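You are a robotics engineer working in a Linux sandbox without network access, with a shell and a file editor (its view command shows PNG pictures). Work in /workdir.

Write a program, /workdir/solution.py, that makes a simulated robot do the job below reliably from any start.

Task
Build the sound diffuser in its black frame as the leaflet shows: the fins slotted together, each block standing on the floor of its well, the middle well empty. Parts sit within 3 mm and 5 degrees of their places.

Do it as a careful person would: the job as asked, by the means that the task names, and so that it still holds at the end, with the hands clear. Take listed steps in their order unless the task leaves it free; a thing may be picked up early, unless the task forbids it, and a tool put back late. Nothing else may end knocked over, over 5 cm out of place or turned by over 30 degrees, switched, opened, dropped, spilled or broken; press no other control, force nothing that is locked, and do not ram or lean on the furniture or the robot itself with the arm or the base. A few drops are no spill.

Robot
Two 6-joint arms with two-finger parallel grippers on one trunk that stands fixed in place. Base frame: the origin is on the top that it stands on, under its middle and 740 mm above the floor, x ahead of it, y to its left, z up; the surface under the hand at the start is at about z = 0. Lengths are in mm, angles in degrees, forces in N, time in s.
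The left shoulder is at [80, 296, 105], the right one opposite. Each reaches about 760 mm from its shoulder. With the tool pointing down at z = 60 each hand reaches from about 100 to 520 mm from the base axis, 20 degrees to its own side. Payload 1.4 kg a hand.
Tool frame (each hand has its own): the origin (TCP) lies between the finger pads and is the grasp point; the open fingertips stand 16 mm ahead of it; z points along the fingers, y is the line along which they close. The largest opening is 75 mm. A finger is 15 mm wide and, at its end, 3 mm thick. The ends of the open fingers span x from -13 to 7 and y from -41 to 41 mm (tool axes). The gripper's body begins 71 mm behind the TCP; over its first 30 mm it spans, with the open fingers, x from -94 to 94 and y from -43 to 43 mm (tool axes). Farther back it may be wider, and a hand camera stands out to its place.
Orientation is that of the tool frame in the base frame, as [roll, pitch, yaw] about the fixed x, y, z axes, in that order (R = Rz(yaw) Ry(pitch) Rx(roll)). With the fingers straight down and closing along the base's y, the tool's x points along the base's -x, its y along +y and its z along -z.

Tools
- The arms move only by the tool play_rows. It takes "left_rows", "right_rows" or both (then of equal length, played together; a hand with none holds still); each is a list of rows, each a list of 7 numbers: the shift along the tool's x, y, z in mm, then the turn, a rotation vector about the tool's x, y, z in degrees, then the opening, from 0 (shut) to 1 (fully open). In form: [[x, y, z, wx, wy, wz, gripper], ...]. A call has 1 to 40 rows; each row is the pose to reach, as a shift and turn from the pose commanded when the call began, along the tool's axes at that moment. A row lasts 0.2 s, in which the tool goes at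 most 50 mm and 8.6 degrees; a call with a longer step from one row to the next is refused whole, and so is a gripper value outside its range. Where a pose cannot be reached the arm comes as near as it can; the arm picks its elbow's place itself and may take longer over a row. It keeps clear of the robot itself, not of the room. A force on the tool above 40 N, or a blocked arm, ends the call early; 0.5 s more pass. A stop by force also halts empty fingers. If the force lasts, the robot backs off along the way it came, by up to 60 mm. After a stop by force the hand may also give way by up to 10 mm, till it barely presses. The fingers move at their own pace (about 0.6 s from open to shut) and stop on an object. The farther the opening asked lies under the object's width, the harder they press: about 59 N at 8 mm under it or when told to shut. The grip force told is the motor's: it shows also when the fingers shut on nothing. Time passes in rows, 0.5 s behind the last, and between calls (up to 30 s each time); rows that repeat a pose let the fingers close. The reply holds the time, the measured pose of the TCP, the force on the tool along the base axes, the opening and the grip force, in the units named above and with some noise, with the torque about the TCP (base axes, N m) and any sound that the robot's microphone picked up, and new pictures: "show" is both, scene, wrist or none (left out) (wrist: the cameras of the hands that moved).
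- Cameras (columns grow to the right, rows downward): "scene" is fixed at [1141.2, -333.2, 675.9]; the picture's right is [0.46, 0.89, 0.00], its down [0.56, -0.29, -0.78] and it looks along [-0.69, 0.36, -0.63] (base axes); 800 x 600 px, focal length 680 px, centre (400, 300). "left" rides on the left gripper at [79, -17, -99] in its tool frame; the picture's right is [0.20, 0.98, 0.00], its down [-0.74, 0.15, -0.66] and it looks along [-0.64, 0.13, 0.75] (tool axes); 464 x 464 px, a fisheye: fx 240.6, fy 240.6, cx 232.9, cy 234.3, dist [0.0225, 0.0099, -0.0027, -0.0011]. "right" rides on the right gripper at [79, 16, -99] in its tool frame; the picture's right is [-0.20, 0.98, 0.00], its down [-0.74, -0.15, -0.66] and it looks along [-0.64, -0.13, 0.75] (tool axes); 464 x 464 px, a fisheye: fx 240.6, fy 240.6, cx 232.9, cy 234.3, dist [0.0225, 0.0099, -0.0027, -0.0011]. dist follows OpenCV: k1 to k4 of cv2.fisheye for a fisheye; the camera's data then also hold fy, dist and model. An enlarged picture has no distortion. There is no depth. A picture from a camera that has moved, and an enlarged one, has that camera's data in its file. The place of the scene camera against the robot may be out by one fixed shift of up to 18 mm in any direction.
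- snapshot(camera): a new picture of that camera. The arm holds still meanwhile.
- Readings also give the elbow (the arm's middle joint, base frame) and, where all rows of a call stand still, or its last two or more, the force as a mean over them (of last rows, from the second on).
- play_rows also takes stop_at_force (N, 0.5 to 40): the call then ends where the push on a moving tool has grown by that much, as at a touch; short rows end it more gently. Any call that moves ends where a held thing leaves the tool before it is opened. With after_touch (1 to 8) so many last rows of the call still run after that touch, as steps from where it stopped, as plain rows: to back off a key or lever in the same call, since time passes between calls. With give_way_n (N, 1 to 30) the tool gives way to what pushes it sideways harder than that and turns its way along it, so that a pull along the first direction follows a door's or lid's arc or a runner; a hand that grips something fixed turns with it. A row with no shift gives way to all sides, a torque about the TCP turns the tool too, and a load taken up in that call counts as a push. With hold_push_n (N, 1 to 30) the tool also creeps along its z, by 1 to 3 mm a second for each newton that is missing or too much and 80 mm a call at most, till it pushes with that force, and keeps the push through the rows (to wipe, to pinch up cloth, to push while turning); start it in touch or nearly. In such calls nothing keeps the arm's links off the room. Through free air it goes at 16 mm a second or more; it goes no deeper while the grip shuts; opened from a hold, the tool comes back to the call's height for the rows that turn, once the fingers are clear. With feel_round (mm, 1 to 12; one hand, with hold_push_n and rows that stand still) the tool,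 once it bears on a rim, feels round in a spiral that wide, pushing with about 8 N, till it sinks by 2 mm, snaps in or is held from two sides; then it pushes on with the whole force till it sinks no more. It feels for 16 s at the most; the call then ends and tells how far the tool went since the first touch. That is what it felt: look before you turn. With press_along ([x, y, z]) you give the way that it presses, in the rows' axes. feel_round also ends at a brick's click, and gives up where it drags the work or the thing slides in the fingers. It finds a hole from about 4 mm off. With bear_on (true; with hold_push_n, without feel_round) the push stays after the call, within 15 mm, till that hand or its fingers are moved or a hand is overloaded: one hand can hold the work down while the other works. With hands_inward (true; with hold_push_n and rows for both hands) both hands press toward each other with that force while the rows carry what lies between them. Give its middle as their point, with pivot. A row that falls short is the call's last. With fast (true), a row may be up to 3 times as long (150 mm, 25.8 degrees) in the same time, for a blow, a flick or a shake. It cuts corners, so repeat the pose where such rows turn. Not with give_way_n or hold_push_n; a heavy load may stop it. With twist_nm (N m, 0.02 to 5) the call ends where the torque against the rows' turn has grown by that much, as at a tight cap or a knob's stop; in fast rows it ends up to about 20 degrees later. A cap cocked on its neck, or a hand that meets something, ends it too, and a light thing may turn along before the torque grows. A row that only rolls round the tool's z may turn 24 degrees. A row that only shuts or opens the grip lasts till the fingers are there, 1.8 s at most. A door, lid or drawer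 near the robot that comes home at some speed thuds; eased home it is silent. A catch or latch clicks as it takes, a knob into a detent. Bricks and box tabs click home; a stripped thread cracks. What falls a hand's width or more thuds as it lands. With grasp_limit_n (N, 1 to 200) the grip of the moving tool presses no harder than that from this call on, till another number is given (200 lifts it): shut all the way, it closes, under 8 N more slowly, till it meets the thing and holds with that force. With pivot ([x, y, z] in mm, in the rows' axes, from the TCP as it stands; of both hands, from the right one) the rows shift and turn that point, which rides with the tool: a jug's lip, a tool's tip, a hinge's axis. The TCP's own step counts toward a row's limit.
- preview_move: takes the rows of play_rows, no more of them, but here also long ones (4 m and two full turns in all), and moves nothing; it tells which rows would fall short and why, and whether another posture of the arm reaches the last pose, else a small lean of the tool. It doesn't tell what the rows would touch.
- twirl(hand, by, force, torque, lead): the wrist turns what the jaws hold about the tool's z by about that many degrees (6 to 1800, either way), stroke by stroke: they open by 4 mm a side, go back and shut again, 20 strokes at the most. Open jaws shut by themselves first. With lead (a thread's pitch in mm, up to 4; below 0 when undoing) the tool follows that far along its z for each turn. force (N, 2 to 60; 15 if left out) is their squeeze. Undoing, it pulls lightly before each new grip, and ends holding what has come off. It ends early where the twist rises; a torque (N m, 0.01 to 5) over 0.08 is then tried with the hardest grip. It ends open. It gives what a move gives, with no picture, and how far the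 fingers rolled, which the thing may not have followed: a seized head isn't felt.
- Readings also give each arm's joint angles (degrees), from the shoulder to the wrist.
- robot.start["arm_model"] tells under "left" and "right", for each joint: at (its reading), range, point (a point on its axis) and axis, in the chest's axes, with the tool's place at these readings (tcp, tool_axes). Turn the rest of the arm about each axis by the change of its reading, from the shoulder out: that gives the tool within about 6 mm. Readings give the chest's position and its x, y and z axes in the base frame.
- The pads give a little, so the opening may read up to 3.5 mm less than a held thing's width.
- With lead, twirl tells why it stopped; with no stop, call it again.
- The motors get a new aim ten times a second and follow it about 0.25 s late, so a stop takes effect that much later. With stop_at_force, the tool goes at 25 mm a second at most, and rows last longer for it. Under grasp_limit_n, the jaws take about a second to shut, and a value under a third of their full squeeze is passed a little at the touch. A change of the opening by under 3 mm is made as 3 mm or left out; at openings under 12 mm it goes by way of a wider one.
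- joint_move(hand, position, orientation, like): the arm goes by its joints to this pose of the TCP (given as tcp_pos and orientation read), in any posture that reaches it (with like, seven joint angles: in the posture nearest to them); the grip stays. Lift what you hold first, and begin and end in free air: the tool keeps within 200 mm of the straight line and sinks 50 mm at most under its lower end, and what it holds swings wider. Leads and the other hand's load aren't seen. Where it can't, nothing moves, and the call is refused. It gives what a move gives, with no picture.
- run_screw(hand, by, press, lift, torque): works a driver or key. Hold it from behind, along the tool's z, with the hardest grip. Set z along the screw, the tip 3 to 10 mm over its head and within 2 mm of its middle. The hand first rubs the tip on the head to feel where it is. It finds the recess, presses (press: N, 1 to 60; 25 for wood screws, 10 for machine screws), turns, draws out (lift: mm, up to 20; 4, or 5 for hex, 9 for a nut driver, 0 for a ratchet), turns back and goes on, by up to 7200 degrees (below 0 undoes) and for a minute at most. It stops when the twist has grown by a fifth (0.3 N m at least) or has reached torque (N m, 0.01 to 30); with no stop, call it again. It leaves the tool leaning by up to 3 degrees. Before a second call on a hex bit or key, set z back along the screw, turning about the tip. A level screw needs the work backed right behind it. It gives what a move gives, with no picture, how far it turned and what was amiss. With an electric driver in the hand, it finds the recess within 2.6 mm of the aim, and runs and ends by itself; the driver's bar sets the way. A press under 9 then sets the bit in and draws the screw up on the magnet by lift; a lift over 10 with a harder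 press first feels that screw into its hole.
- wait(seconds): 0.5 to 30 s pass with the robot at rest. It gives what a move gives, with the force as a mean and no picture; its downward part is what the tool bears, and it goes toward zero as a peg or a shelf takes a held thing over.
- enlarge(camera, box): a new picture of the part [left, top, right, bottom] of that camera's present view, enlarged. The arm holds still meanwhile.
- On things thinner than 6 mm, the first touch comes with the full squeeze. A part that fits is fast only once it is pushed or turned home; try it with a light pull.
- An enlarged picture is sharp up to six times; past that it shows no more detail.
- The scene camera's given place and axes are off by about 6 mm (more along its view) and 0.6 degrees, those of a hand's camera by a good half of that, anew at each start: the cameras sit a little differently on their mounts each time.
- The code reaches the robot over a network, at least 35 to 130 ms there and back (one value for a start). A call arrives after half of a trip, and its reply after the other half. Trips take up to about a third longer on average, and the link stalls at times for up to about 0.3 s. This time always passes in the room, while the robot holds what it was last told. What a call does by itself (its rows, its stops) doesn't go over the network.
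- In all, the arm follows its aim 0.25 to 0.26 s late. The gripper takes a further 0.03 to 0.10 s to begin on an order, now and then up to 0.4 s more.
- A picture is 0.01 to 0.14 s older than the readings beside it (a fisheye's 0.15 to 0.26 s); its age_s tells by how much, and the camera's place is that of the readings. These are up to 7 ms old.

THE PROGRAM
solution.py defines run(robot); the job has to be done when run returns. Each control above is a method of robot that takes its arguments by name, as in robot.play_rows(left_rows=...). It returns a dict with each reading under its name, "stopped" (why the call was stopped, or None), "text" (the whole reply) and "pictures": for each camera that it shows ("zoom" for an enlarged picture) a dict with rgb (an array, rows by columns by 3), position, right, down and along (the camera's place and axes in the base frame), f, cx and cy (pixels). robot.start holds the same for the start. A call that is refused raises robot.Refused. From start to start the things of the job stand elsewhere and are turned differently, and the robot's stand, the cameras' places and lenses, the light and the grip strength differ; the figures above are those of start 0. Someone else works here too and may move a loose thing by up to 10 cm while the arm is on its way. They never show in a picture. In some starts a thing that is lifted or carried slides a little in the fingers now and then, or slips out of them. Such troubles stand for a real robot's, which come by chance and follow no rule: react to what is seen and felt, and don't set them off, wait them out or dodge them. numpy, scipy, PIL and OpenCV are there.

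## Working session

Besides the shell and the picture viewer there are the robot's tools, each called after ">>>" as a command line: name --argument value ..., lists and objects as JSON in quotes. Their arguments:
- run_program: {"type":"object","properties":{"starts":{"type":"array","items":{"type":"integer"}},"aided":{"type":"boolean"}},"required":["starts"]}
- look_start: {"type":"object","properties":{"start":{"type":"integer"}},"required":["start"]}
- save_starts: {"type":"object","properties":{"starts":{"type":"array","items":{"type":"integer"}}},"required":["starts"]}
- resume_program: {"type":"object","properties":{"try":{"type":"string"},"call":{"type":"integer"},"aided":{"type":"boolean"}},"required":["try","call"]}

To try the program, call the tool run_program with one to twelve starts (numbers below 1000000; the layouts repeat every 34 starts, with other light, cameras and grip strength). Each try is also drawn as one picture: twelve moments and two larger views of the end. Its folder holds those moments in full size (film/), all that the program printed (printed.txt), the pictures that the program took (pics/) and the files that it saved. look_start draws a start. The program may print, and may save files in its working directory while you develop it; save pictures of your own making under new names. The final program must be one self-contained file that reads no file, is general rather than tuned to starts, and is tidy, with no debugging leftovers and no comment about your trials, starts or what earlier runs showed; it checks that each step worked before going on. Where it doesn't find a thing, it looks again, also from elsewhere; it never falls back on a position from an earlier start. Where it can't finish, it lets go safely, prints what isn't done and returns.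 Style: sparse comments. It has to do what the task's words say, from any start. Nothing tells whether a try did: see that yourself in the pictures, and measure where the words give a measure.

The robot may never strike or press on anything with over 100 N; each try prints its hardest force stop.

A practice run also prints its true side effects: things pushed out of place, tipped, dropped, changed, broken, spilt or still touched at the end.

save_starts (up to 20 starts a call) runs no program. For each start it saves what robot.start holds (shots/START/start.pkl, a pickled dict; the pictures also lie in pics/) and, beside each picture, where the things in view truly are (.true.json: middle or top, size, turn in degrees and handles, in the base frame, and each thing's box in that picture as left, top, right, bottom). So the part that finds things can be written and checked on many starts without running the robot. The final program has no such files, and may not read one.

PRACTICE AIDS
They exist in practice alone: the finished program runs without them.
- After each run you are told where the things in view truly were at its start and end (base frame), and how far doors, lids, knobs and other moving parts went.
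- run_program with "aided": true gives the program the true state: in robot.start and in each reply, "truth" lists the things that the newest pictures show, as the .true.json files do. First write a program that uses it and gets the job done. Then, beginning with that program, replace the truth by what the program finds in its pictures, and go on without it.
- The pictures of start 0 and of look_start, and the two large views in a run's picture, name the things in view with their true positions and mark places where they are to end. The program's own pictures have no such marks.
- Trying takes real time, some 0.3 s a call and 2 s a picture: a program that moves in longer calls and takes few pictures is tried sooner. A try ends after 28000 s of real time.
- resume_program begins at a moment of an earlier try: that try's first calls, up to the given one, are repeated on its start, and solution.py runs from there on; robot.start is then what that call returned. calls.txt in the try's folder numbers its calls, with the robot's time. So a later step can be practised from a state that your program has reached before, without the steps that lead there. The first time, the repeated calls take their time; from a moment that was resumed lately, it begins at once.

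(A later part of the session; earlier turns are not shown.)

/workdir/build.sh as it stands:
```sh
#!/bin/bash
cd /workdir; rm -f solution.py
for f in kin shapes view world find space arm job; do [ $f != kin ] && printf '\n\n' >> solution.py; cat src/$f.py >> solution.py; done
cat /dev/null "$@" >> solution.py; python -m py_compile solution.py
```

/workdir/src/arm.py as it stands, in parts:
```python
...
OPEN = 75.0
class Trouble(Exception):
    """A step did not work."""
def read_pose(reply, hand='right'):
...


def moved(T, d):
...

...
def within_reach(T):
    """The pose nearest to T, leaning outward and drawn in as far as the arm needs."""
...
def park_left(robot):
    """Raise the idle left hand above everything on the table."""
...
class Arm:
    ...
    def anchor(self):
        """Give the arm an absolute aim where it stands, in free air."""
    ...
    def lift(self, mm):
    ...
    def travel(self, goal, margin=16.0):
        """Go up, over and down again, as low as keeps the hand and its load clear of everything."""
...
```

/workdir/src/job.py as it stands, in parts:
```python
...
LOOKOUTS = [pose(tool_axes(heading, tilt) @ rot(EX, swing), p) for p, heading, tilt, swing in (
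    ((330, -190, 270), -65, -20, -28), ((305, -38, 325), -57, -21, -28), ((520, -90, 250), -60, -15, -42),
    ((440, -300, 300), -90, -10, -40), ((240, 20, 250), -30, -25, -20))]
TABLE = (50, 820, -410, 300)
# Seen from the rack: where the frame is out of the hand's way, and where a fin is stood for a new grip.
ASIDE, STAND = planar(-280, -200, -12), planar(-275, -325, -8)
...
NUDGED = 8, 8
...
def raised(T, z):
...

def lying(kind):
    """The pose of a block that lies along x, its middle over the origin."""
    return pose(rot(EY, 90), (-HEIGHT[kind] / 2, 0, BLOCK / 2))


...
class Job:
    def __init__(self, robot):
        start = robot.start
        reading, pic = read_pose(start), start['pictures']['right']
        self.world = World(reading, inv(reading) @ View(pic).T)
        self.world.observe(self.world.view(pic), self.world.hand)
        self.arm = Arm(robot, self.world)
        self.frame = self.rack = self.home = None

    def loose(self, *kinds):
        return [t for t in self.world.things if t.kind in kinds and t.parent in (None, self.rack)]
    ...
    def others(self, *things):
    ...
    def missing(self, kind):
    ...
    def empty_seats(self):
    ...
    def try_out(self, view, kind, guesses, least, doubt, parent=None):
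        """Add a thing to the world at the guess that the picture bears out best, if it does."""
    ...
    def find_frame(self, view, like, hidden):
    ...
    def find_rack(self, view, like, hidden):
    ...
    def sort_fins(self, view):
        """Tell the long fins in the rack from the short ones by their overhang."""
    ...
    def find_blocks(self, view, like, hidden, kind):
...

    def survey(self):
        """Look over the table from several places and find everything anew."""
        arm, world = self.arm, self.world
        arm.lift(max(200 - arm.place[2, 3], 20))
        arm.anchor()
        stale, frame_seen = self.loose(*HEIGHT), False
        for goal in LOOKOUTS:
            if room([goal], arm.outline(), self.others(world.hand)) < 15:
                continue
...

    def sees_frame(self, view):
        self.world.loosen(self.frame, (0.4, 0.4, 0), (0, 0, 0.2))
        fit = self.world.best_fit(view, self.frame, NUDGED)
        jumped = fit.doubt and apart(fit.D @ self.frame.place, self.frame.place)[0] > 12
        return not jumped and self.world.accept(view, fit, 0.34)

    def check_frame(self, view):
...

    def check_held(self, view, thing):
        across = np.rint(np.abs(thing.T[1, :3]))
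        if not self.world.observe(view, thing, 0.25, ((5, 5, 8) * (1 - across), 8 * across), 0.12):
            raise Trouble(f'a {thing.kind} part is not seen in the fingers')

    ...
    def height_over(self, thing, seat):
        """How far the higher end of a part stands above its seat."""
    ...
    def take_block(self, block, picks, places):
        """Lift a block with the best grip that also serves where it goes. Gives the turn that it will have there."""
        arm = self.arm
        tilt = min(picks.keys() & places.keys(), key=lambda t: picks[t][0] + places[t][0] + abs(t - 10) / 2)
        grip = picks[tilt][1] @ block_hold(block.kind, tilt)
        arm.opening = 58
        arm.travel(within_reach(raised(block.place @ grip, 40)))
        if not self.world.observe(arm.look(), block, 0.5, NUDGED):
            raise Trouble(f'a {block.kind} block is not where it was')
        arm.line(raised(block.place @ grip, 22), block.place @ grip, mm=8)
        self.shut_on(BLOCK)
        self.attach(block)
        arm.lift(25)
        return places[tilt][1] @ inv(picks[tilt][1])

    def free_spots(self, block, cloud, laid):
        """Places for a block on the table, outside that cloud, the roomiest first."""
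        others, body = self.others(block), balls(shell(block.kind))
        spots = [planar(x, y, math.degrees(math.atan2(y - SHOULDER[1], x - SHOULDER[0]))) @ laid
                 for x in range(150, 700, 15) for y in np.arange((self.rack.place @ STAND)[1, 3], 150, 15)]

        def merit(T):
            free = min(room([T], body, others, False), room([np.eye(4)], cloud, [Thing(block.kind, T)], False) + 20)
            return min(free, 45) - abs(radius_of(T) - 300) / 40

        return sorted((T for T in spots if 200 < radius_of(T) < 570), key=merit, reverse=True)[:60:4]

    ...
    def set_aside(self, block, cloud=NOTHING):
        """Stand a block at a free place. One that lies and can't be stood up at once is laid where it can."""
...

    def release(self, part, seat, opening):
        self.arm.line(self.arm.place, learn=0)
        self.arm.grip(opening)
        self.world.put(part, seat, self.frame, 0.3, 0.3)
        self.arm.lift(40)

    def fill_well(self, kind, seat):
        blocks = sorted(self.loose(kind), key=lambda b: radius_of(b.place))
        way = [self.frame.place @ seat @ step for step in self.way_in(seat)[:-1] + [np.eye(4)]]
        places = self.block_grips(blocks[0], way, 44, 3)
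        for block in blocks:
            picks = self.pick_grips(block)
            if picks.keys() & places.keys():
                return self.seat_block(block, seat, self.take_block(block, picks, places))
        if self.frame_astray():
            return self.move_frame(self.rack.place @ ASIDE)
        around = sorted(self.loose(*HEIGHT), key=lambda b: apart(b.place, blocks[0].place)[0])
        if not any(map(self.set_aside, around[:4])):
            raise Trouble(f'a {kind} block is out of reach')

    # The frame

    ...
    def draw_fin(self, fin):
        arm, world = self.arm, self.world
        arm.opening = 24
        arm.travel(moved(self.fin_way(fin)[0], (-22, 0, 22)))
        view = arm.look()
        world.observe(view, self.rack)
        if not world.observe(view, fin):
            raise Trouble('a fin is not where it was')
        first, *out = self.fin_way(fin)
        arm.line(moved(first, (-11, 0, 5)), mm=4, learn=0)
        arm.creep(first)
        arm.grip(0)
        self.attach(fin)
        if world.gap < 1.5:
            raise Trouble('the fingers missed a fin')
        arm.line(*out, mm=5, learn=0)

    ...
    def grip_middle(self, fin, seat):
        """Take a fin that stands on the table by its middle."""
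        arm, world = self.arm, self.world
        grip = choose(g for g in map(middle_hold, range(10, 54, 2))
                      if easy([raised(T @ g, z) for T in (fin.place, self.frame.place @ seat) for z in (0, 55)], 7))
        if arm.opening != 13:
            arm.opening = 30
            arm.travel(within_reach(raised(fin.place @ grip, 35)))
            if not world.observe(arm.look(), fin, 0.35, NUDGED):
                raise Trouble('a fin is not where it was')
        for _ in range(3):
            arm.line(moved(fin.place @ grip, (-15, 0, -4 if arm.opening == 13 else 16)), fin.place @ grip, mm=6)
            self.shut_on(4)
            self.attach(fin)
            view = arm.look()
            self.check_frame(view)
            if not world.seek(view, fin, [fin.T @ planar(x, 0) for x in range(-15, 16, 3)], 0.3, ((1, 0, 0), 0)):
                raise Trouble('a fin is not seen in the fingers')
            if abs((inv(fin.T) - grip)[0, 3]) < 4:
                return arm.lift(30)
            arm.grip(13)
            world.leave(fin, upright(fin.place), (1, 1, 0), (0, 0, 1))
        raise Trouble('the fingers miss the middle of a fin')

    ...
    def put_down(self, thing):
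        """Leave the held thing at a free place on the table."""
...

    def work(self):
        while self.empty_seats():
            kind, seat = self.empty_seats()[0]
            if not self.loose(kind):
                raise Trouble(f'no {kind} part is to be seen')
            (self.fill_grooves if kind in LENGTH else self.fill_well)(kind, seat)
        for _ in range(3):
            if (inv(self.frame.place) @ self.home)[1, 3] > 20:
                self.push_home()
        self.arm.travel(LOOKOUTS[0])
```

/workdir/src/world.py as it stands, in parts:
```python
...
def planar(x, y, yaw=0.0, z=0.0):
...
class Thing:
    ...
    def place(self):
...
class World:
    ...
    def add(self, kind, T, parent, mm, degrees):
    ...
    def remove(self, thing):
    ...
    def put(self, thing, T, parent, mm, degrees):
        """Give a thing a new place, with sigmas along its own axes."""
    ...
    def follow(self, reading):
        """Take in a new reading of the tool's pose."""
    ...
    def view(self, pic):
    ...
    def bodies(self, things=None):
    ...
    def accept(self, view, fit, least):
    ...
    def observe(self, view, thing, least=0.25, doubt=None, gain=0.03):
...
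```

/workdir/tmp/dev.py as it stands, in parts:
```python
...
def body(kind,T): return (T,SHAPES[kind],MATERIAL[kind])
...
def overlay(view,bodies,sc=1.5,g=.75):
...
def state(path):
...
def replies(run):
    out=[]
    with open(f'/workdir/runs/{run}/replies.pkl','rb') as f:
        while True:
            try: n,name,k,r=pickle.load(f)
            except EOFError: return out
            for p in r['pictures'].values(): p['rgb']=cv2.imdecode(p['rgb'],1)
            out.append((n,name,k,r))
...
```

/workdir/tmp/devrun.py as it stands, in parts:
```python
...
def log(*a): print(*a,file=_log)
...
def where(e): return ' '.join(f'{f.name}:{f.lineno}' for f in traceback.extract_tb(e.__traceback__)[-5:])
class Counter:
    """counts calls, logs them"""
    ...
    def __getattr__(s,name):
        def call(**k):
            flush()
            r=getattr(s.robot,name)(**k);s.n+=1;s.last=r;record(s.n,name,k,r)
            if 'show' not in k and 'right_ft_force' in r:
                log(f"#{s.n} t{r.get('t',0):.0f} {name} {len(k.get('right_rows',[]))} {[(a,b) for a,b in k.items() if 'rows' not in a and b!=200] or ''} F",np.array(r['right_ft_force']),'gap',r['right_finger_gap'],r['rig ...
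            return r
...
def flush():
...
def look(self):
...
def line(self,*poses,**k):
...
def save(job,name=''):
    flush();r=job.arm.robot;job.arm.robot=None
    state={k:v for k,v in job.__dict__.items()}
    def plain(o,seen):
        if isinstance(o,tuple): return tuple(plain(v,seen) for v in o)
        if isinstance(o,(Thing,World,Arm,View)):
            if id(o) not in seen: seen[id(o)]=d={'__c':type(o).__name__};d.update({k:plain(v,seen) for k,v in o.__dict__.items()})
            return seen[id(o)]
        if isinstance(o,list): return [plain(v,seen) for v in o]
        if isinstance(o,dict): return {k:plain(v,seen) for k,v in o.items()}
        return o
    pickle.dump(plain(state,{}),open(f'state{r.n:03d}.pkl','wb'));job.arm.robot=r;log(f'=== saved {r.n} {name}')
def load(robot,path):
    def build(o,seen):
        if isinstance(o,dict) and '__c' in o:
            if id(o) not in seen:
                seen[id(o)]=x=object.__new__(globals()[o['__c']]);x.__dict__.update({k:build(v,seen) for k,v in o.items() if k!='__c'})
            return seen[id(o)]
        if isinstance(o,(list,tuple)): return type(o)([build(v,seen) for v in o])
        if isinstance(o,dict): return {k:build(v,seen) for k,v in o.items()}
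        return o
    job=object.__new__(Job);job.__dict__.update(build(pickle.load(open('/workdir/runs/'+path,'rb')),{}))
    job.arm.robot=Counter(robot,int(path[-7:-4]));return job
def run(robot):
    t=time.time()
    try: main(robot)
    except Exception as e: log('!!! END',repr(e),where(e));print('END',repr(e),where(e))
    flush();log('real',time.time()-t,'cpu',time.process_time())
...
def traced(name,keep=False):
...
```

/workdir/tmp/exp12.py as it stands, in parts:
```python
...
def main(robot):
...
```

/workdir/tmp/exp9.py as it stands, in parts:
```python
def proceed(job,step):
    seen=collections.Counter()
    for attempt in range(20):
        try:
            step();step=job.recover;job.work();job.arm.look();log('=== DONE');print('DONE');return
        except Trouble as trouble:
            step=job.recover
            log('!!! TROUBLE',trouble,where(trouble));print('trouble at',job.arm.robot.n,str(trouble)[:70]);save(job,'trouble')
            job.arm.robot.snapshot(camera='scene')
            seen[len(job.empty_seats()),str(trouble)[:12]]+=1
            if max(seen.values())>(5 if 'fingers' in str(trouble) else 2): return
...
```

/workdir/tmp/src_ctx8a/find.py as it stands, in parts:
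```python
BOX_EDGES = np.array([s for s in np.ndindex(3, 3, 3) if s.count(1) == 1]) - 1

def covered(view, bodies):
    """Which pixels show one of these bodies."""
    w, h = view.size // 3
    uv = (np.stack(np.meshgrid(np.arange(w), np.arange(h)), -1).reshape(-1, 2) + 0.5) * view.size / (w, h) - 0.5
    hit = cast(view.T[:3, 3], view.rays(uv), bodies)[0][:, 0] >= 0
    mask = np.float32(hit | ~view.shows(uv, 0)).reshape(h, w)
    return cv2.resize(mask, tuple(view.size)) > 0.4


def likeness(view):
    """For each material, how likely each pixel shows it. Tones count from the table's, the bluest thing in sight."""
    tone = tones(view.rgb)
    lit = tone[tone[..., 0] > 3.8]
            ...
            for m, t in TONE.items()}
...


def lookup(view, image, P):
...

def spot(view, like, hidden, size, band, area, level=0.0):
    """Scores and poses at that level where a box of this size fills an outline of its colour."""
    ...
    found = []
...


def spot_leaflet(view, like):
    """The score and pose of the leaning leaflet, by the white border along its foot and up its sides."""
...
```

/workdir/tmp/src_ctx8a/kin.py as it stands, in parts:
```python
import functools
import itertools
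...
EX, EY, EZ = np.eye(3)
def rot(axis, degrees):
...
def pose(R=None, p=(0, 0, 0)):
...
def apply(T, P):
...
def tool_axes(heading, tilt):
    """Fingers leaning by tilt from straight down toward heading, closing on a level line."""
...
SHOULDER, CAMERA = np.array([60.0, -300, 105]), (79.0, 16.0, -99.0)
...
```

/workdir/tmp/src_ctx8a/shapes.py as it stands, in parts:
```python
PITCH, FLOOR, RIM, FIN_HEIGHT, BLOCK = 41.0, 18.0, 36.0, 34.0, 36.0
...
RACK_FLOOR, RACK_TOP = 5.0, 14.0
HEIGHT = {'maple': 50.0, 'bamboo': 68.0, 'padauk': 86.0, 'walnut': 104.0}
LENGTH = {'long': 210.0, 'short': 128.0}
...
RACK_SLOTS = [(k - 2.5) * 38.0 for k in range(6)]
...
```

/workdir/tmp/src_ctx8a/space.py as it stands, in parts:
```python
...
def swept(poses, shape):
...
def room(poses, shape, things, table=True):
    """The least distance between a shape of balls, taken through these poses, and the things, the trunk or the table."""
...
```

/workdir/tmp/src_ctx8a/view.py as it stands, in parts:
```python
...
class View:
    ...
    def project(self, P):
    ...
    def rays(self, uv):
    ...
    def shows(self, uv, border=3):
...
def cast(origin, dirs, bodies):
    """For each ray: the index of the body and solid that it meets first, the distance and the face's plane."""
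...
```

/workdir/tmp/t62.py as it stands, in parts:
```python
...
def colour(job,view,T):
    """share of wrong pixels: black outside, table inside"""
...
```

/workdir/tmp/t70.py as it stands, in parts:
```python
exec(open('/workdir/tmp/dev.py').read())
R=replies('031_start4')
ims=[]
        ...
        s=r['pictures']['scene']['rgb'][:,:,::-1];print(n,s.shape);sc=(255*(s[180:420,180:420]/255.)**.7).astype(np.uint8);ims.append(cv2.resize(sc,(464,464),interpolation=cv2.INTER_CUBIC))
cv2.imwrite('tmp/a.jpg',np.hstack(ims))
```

```bash
cd /workdir && python - <<'E'
s=open('src/find.py').read()
a=s.index("def spot(view");b=s.index("def spot_leaflet")
new='''def fill_score(view, like, axes, centres, half, band):
    """How well boxes with these axes and centres fill an outline of their colour."""
    points = BOX_EDGES[:, None] + (BOX_EDGES == 0)[:, None] * np.array([-0.75, -0.25, 0.25, 0.75])[:, None]
    outline = ((view.T[:3, 3] - centres)[:, None] @ axes * BOX_EDGES > half).sum(2) == 1
    inner, outer = (lookup(view, like, centres[:, None, None] + (points * h) @ axes.swapaxes(1, 2)[:, None]).mean(2)
                    for h in (np.maximum(half - band, 0), half + band))
    return ((inner - 0.7 * outer) * outline).sum(1) / np.maximum(outline.sum(1), 1)


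def spot(view, like, hidden, size, band, area):
    """Scores and poses on the table where a box of this size fills an outline of its colour."""
    half = np.array(size) / 2
    like = np.where(hidden, np.float32(0.4), like)
    centres = np.array([(x, y, half[2]) for x in np.arange(*area[:2], band) for y in np.arange(*area[2:], band)])
    centres = centres[view.shows(view.project(centres)) & (lookup(view, cv2.blur(like * ~hidden, (5, 5)), centres) > 0.35)]
    found = []
    for yaw in np.arange(0, 90 if size[0] == size[1] else 180, 90 / math.ceil(max(half[:2]) * 1.6 / band)):
        score = fill_score(view, like, rot(EZ, yaw)[None], centres, half, band)
        found += [(s, *c[:2], yaw) for s, c in zip(score, centres) if s > 0.25]
    best = []
    for f in sorted(found, reverse=True):
        if all(math.dist(f[1:3], b[1:3]) > max(min(half[:2]), 15) for b in best):
            best.append(f)
    return [(score, planar(x, y, yaw)) for score, x, y, yaw in best]


def spot_tumbled(sights, size, area):
    """The score and pose of a box that may lie anyhow, from several views, each with the likeness of its colour."""
    rng, half = np.random.default_rng(0), np.array(size) / 2
    grid = np.mgrid[area[0]:area[1]:8, area[2]:area[3]:8, 16:150:8].reshape(3, -1).T
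    votes = sum(lookup(view, cv2.blur(like, (9, 9)), grid) for view, like in sights)
    centres = np.repeat(grid[np.argsort(-votes)[:300]], 12, 0)
    turns = Rotation.from_quat(rng.standard_normal((len(centres), 4)))
    for step in (10, 8, 6, 5, 4, 3, 2, 1.5, 1, 0):
        score = np.mean([fill_score(view, like, turns.as_matrix(), centres, half, max(step, 3.5)) for view, like in sights], 0)
        best = np.repeat(np.argsort(-score)[:100], 15)
        centres = centres[best] + rng.normal(0, step / 2, (len(best), 3))
        turns = Rotation.from_rotvec(rng.normal(0, step / 40, (len(best), 3))) * turns[best]
    return score.max(), pose(turns[0].as_matrix(), centres[0]) @ planar(0, 0, 0, -half[2])


'''
s=s[:a]+new+s[b:]
a=s.index("def covered");b=s.index("def likeness")
s=s[:a]+'''def covered(view, bodies, materials):
    """Which pixels show nothing, or one of these bodies that is made of such material."""
    w, h = view.size // 3
    uv = (np.stack(np.meshgrid(np.arange(w), np.arange(h)), -1).reshape(-1, 2) + 0.5) * view.size / (w, h) - 0.5
    hit = np.isin(cast(view.T[:3, 3], view.rays(uv), bodies)[0][:, 0], [i for i, b in enumerate(bodies) if b[2] in materials])
    mask = np.float32(hit | ~view.shows(uv, 0)).reshape(h, w)
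    return cv2.resize(mask, tuple(view.size)) > 0.4


'''+s[b:]
open('tmp/find_new.py','w').write(s)
E
sed -n 1,12p src/find.py >/dev/null; grep -n "covered\|spot(" src/*.py
```

```text
src/find.py:4:def covered(view, bodies):
src/find.py:29:def spot(view, like, hidden, size, band, area, level=0.0):
src/job.py:98:                   for _, T in spot(view, like['black'], hidden, (*FRAME_SIZE, RIM), 9, (250, 750, -400, 200))[:4]]
src/job.py:106:        for _, T in spot(view, like['fin'], hidden, (110, 215, 30), 9, (600, 900, -300, 200))[:1]:
src/job.py:122:        spots = spot(view, like[kind], hidden, (BLOCK, BLOCK, height), 3.5, TABLE)
src/job.py:124:            spots += [(score, T @ lying(kind)) for score, T in spot(view, like[kind], hidden, (height, BLOCK, BLOCK), 3.5, TABLE)]
src/job.py:147:            like, hidden = likeness(view), covered(view, world.bodies([arm.load] if arm.load else []))
```

```bash
cd /workdir && python - <<'E'
s=open('tmp/find_new.py').read();o=open('src/find.py').read()
a=s.index("def covered");b=s.index("def likeness")
s=s[:a]+o[o.index("def covered"):o.index("def likeness")]+s[b:]
open('src/find.py','w').write(s)
E
cat > tmp/t71.py <<'E'
exec(open('/workdir/tmp/dev.py').read())
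import time
R=replies('031_start4');job=state('031_start4/state350.pkl');w=job.world
sights=[];views=[]
for n,name,k,r in R:
    if n in (346,348,350):
        w.follow(read_pose(r));w.gap=r['right_finger_gap'];v=w.view(r['pictures']['right']);job.sees_frame(v)
        sights.append((v,np.where(covered(v,w.bodies([t for t in w.things if t.kind=='walnut'])),np.float32(.4),likeness(v)['walnut'])))
t=time.time();sc,T=spot_tumbled(sights,(36,36,104),TABLE);print(sc,T,time.time()-t)
print([fill_score(v,l,T[None,:3,:3],apply(T,[(0,0,52)]),np.array([18,18,52.]),3.5) for v,l in sights])
ims=[]
for v,l in sights:
    im=overlay(v,[body('walnut',T),(np.eye(4),[],'hand')],2);u=np.int32(2*v.project(T[:3,3]));ims.append(im[u[1]-200:u[1]+200,u[0]-200:u[0]+200])
cv2.imwrite('tmp/a.jpg',np.hstack(ims))
E
python tmp/t71.py
```

```text
0.6324044002426995 [[   0.21   -0.97   -0.09  495.48]
 [   0.5     0.19   -0.84 -148.4 ]
 [   0.84    0.13    0.53   43.2 ]
 [   0.      0.      0.      1.  ]] 0.5719058513641357
[array([0.77]), array([0.28]), array([0.84])]
```

View /workdir/tmp/a.jpg

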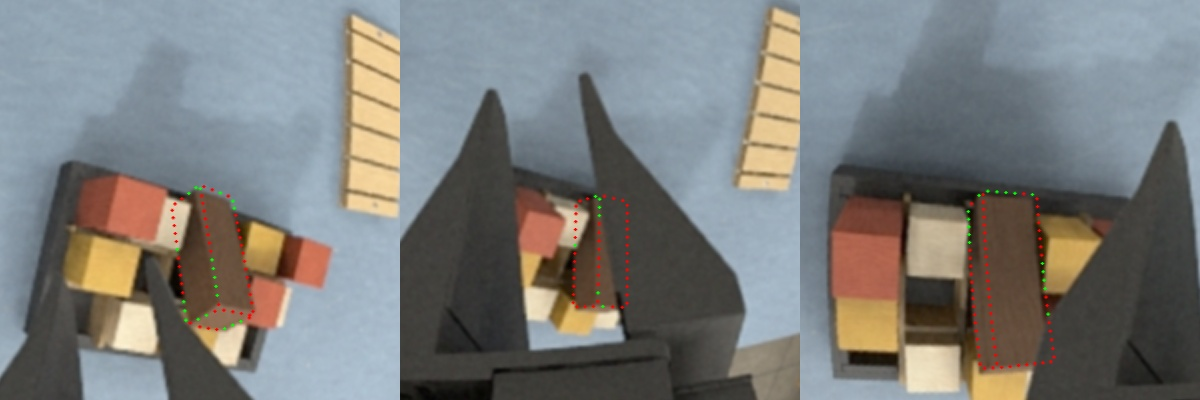

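```bash
cd /workdir && python - <<'E'
s=open('src/job.py').read()
def rep(a,b,n=1):
    global s
    assert s.count(a)>=1,a
    assert n==0 or s.count(a)==n,(a,s.count(a))
    s=s.replace(a,b)
def between(a,b,new):
    global s
    i=s.index(a);j=s.index(b,i);s=s[:i]+new+s[j:]
rep("TABLE = (50,","PARTS = [*LENGTH, *HEIGHT]\nTABLE = (50,")
rep('''def lying(kind):''','''def bearing(point):
    return math.degrees(math.atan2(point[1] - SHOULDER[1], point[0] - SHOULDER[0]))


def vantage(point, turn, distance):
    """A pose of the hand at which its camera sees that point past the fingers."""
    R = tool_axes(bearing(point) + turn, 25)
    return within_reach(pose(R, point - R @ (*CAMERA[:2], distance)))


def lying(kind):''')
rep("planar(x, y, math.degrees(math.atan2(y - SHOULDER[1], x - SHOULDER[0]))) @ laid","planar(x, y, bearing((x, y))) @ laid")
rep("        self.frame = self.rack = self.home = None\n","        self.frame = self.rack = self.home = None\n        self.sights = []\n")
between("    def survey(self):","    def sees_frame",'''    def find_fin(self, view, kind):
        """Look for a missing fin along the rack's empty grooves and where fins are stood."""
        taken = [fin.T[1, 3] for fin in self.loose(*LENGTH) if fin.parent]
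        grooves = [planar(x, y, 0, RACK_FLOOR) for y in RACK_SLOTS for x in range(-90, 21, 10) if all(abs(y - t) > 10 for t in taken)]
        if not self.try_out(view, kind, grooves, 0.5, ((4, 0.3, 0), 0), self.rack):
            self.try_out(view, kind, [self.rack.place @ STAND], 0.5, NUDGED)

    def sight(self):
        """Take a picture and keep it, with the likeness of its colours and with what the hand hides."""
        arm, view = self.arm, self.arm.look()
        if not arm.load:
            self.world.observe(view, self.world.hand)
        self.sights.append((view, likeness(view), covered(view, self.world.bodies([arm.load] if arm.load else []))))
        return self.sights[-1]

    def survey(self):
        """Look over the table from three places, or from more if need be, and find the loose things anew."""
        arm, world = self.arm, self.world
        arm.lift(max(200 - arm.place[2, 3], 20))
        arm.anchor()
        stale, frame_seen, self.sights = self.loose(*HEIGHT), False, []
        for k, goal in enumerate(LOOKOUTS):
            if k > 2 and frame_seen and not any(map(self.missing, PARTS)):
                break
            if room([goal], arm.outline(), self.others(world.hand)) < 15:
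                continue
            arm.travel(goal)
            while stale:
                world.remove(stale.pop())
            view, like, hidden = self.sight()
            frame_seen |= self.find_frame(view, like, hidden)
            if self.rack:
                world.observe(view, self.rack, 0.3)
            for block in self.loose(*HEIGHT):
                fit = world.fit(view, block)
                if not world.accept(view, fit, 0.3) and fit.count > 30:
                    world.remove(block)
            if not self.rack:
                self.find_rack(view, like, hidden)
            if not self.loose('leaflet'):
                score, T = spot_leaflet(view, like['paper'])
                if score > 0.55:
                    world.add('leaflet', T, None, 0, 0)
            for kind in filter(self.missing, HEIGHT):
                self.find_blocks(view, like, hidden, kind)
            if k >= 2 and self.rack:
                if self.missing('short') < 0:
                    self.sort_fins(view)
                for kind in filter(self.missing, LENGTH):
                    self.find_fin(view, kind)
        if not (frame_seen and self.rack):
            raise Trouble('the frame or the rack is not to be seen')
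        if self.home is None:
            self.home = self.frame.place

    def find_stray(self, kind):
        """Look closely for a missing part. It may be in its seat or, if it is a block, lie anyhow on other things."""
        arm, world = self.arm, self.world
        for turn in (-40, 40):
            arm.travel(vantage(apply(self.frame.place, (0, 0, 60)), turn, 170))
            view = self.sight()[0]
            self.check_frame(view)
        if self.try_out(view, kind, [seat for k, seat in self.empty_seats() if k == kind], 0.55, None, self.frame) or kind in LENGTH:
            return None
        known = world.bodies([t for t in world.things if t.kind == kind])[:-1]
        score, T = spot_tumbled([(view, np.where(hidden | covered(view, known), np.float32(0.4), like[kind]))
                                 for view, like, hidden in self.sights], (BLOCK, BLOCK, HEIGHT[kind]), TABLE)
        block = None
        for turn in (30, -30) if score > 0.25 else ():
            arm.travel(vantage(apply(T, (0, 0, HEIGHT[kind] / 2)), turn, 120))
            view = arm.look()
            self.sees_frame(view)
            if block:
                world.observe(view, block, 0.35)
            else:
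                block = self.try_out(view, kind, [T], 0.4, ((4, 4, 4), 6))
        return block

''')
rep('''    def check_held(self''','''    def check_part(self, view, part, least, doubt=None):
        if not self.world.observe(view, part, least, doubt):
            self.world.remove(part)
            raise Trouble(f'a {part.kind} part is not where it was')

    def check_held(self''')
rep('''        if not self.world.observe(arm.look(), block, 0.5, NUDGED):
            raise Trouble(f'a {block.kind} block is not where it was')
        arm.line(raised(block.place @ grip, 22), block.place @ grip, mm=8)
''','''        self.check_part(arm.look(), block, 0.45, NUDGED)
        goal = block.place @ grip
        arm.line(moved(goal, 22 * (EZ - goal[2, 1] * goal[:3, 1])), goal, mm=8)
''')
rep('''        if not world.observe(view, fin):
            raise Trouble('a fin is not where it was')
''','''        self.check_part(view, fin, 0.25)
''')
rep('''            if not world.observe(arm.look(), fin, 0.35, NUDGED):
                raise Trouble('a fin is not where it was')
''','''            self.check_part(arm.look(), fin, 0.35, NUDGED)
''')
between("    def release(self","    def fill_well",'''    def release(self, part, seat, opening):
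        """Let go of a part in its seat. If it is then seen to stand high, press it down once more."""
        arm, grip = self.arm, self.arm.place
        for again in range(3):
            if again:
                arm.line(raised(grip, 15), grip, mm=8)
                arm.grip(0)
                arm.line(raised(grip, -12), mm=3, learn=0)
            arm.line(arm.place, learn=0)
            arm.grip(opening)
            self.world.put(part, seat, self.frame, 0.3, 0.3)
            arm.lift(40)
            view = arm.look()
            self.check_frame(view)
            self.check_part(view, part, 0.2, ((0, 0, 4), (0, 2, 0)))
            if self.height_over(part, seat) < 3:
                return self.world.put(part, seat, self.frame, 0.3, 0.3)
        self.world.remove(part)
        raise Trouble(f'a {part.kind} part stays above its seat')

''')
between("    def work(self):","        while self.empty_seats():",'''    def work(self):
        for kind in filter(self.missing, PARTS):
            block = self.find_stray(kind)
            if block and not self.set_aside(block):
                raise Trouble(f'a fallen {kind} block is out of reach')
''')
open('src/job.py','w').write(s)
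E
python - <<'E'
import re,glob,numpy as np
Q=[]
for f in sorted(glob.glob('/workdir/runs/03[0-7]_start*/log.txt')):
    ins=True
    for l in open(f):
        if l.startswith('=== survey'): ins=False
        if l.startswith('!!!'): ins=True
        m=re.match(r'\s+fit (maple|bamboo|padauk|walnut) q([\d.]+) n(\d+)',l)
        if m and ins: Q.append((float(m[2]),int(m[3])))
Q=np.array(Q);print(len(Q),np.percentile(Q[Q[:,1]>30,0],[0,.5,1,2,5,50]),[tuple(q) for q in Q if q[0]<.35 and q[1]>20])
E
```

```text
1403 [0.22   0.3695 0.46   0.5    0.54   0.65  ] [(np.float64(0.24), np.float64(26.0)), (np.float64(0.22), np.float64(38.0)), (np.float64(0.11), np.float64(21.0))]
```

```bash
cd /workdir && cat >> src/job.py <<'E'

    def let_go(self):
        """Leave whatever is held, at a free place or else on what lies below it, and raise the hand."""
        arm = self.arm
        with contextlib.suppress(Trouble, ValueError):
            if arm.load:
                self.put_down(arm.load)
        with contextlib.suppress(Trouble):
            if arm.load:
                drop = swept([arm.place], arm.outline())[:, 2].min()
                arm.line(raised(arm.place, -drop), mm=4, learn=0, stop_at_force=15)
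        with contextlib.suppress(Trouble):
            arm.grip(min(self.world.gap + 12, OPEN))
            arm.lift(max(200 - arm.place[2, 3], 20))

    def finish(self, step):
        """Work on through setbacks, looking anew after each, till all is done or one part has failed too often."""
        setbacks = collections.Counter()
        while max(setbacks.values(), default=0) < 8:
            try:
                step()
                return self.work()
            except (Trouble, ValueError) as trouble:
                print(f'Setback: {trouble}')
                setbacks[len(self.empty_seats())] += 1
                step = self.recover
        self.let_go()


def run(robot):
    job = Job(robot)
    park_left(robot)
    job.finish(job.survey)
    left = collections.Counter(kind for kind, _ in job.empty_seats())
    if left:
        print('Not done. Parts still to be placed:', ', '.join(f'{n} {kind}' for kind, n in left.items()))
    else:
        print('The diffuser is built.')
E
sed -i 's/^import functools/import collections\nimport contextlib\nimport functools/' src/kin.py
python - <<'E'
s=open('/workdir/tmp/devrun.py').read()
s=s.replace("def run(robot):\n    t=time.time()","_run=run\ndef main(robot): _run(Counter(robot))\ndef run(robot):\n    t=time.time()")
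s=s[:s.index("def proceed(job,step)")]
s+='''_recover=Job.recover
def recover(self):
    save(self,'trouble');self.arm.robot.snapshot(camera='scene');_recover(self)
Job.recover=recover
_print=print
def print(*a):
    import sys
    e=sys.exc_info()[1]
    if e: log('!!! TROUBLE',repr(e),where(e));_print(_N[0],str(a[0])[:70])
    else: log('===',*a);_print(*a)
_N=[0]
traced('find_stray')
'''
s=s.replace("s.n+=1;s.last=r;","s.n+=1;_N[0]=s.n;s.last=r;")
open('/workdir/tmp/devrun.py','w').write(s)
E
./build.sh tmp/devrun.py && python tmp/smoke.py; tail -3 /tmp/smoke/log.txt | cut -c1-200; python tmp/mock.py 031_start1/state009.pkl; python tmp/survtest.py 031_start1 031_start4 037_start41 027_start10
```

```text
END NameError("name 'main' is not defined") run:1710
!!! END NameError("name 'main' is not defined") run:1710
real 0.0005075931549072266 cpu 0.51804043
031_start1/state009.pkl ok 253 642 cpu 15 [2. 0.]
031_start1 missing [] frame [525.72 -16.04] leaflet 1 4s
031_start4 missing [] frame [490.11 -85.3 ] leaflet 1 3s
037_start41 missing [] frame [524.25 -23.96] leaflet 1 3s
027_start10 missing [] frame [511.86 -14.35] leaflet 1 3sTraceback (most recent call last):
  File "<stdin>", line 3, in <module>
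ValueError: substring not found
```

```bash
cd /workdir && python - <<'E'
s=open('/workdir/tmp/devrun.py').read()
s=s.replace("def run(robot):\n    t=time.time()","_run=run\ndef main(robot): _run(Counter(robot))\ndef run(robot):\n    t=time.time()")
e=open('/workdir/tmp/exp9.py').read()
print(e[:300]);print('....');print(s[-700:])
E
```

```text
def proceed(job,step):
    seen=collections.Counter()
    for attempt in range(20):
        try:
            step();step=job.recover;job.work();job.arm.look();log('=== DONE');print('DONE');return
        except Trouble as trouble:
            step=job.recover
            log('!!! TROUBLE',trouble,wh
....
=P[-1];log('     crept miss',self.place[:3,3]-T[:3,3],rotvec(self.place[:3,:3]@T[:3,:3].T),'stretch',round(joints(T)[1],1))
Arm.creep=creep
_seek=World.seek
def seek(self,view,thing,guesses,*a,**k):
    World.fit=quiet;_q.clear();old=thing.T
    try: ok=_seek(self,view,thing,guesses,*a,**k)
    finally: World.fit=fit
    log(f'     seek {thing.kind} {ok}',' '.join(f'{100*q:.0f}' for q in _q),'from',old[:3,3],'to',thing.T[:3,3],rotvec(thing.T[:3,:3]));return ok
_q=[]
def quiet(self,*a,**k):
    f=_fit(self,*a,**k);_q.append(f.quality);return f
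World.seek=seek
def truth_of(r,word): return [(np.round(t['centre']),t.get('turn',t.get('yaw'))) for t in (r.get('truth') or []) if word in t['name']]
```

```bash
cd /workdir && python - <<'E'
s=open('/workdir/tmp/devrun.py').read()
s=s.replace("def run(robot):\n    t=time.time()","_run=run\ndef main(robot): _run(Counter(robot))\ndef run(robot):\n    t=time.time()")
s+='''_recover=Job.recover
def recover(self):
    save(self,'trouble');self.arm.robot.snapshot(camera='scene');_recover(self)
Job.recover=recover
_print=print
def print(*a):
    import sys
    e=sys.exc_info()[1]
    if e: log('!!! TROUBLE',repr(e),where(e));_print(_N[0],str(a[0])[:70])
    else: log('===',*a);_print(*a)
_N=[0]
traced('find_stray')
'''
s=s.replace("s.n+=1;s.last=r;","s.n+=1;_N[0]=s.n;s.last=r;")
s=s.replace("    flush();r=job.arm.robot;job.arm.robot=None\n    state={k:v for k,v in job.__dict__.items()}","    flush();r=job.arm.robot;job.arm.robot=None\n    state={k:([] if k=='sights' else v) for k,v in job.__dict__.items()}")
s=s.replace("job.arm.robot=Counter(robot,int(path[-7:-4]));return job","job.sights=[];job.arm.robot=Counter(robot,int(path[-7:-4]));return job")
open('/workdir/tmp/devrun.py','w').write(s)
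E
./build.sh tmp/devrun.py && python tmp/smoke.py; tail -3 /tmp/smoke/log.txt | cut -c1-200
```

```text
Traceback (most recent call last):
  File "solution.py", line 1712, in run
    try: main(robot)
         ~~~~^^^^^^^
  File "solution.py", line 1709, in main
    def main(robot): _run(Counter(robot))
                     ~~~~^^^^^^^^^^^^^^^^
  File "solution.py", line 1630, in run
    job = Job(robot)
  File "solution.py", line 1058, in __init__
    self.world.observe(self.world.view(pic), self.world.hand)
    ~~~~~~~~~~~~~~~~~~^^^^^^^^^^^^^^^^^^^^^^^^^^^^^^^^^^^^^^^
  File "solution.py", line 628, in observe
    return self.accept(view, self.best_fit(view, thing, doubt, gain), least)
                             ~~~~~~~~~~~~~^^^^^^^^^^^^^^^^^^^^^^^^^^
  File "solution.py", line 618, in best_fit
    fits = [self.fit(view, thing)] + ([self.fit(view, thing, doubt)] if doubt else [])
            ~~~~~~~~^^^^^^^^^^^^^
  File "solution.py", line 1679, in fit
    log(f'     fit {thing.kind}{"?" if f.doubt else ""} q{f.quality:.2f} n{f.count}',apply(f.D,thing.place[:3,3])-thing.place[:3,3],rotvec(f.D[:3,:3]));return f
    ~~~^^^^^^^^^^^^^^^^^^^^^^^^^^^^^^^^^^^^^^^^^^^^^^^^^^^^^^^^^^^^^^^^^^^^^^^^^^^^^^^^^^^^^^^^^^^^^^^^^^^^^^^^^^^^^^^^^^^^^^^^^^^^^^^^^^^^^^^^^^^^^^^^
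  File "solution.py", line 1642, in log
    def log(*a): print(*a,file=_log)
                 ~~~~~^^^^^^^^^^^^^^
TypeError: print() got an unexpected keyword argument 'file'

During handling of the above exception, another exception occurred:

Traceback (most recent call last):
  File "/workdir/tmp/smoke.py", line 19, in <module>
    g={};exec(compile(open('/workdir/solution.py').read(),'solution.py','exec'),g);g['run'](Robot())
                                                                                   ~~~~~~~~^^^^^^^^^
  File "solution.py", line 1713, in run
    except Exception as e: log('!!! END',repr(e),where(e));print('END',repr(e),where(e))
                           ~~~^^^^^^^^^^^^^^^^^^^^^^^^^^^^
  File "solution.py", line 1642, in log
    def log(*a): print(*a,file=_log)
                 ~~~~~^^^^^^^^^^^^^^
TypeError: print() got an unexpected keyword argument 'file'
```

```bash
cd /workdir && sed -i 's/^def log(\*a): print(\*a,file=_log)/_print=print\ndef log(*a): _print(*a,file=_log)/' tmp/devrun.py && python - <<'E'
s=open('/workdir/tmp/devrun.py').read()
i=s.rindex("_print=print\n");s=s[:i]+s[i+len("_print=print\n"):]
open('/workdir/tmp/devrun.py','w').write(s)
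E
./build.sh tmp/devrun.py && python tmp/smoke.py; tail -3 /tmp/smoke/log.txt | cut -c1-200
```

```text
smoke ok
=== fill_grooves long [ 0.  20.5 18. ]
=== move_frame [ 493.2  -211.34    0.  ]
=== set_aside ('maple', array([ 424.49, -210.77,    0.  ]))
```

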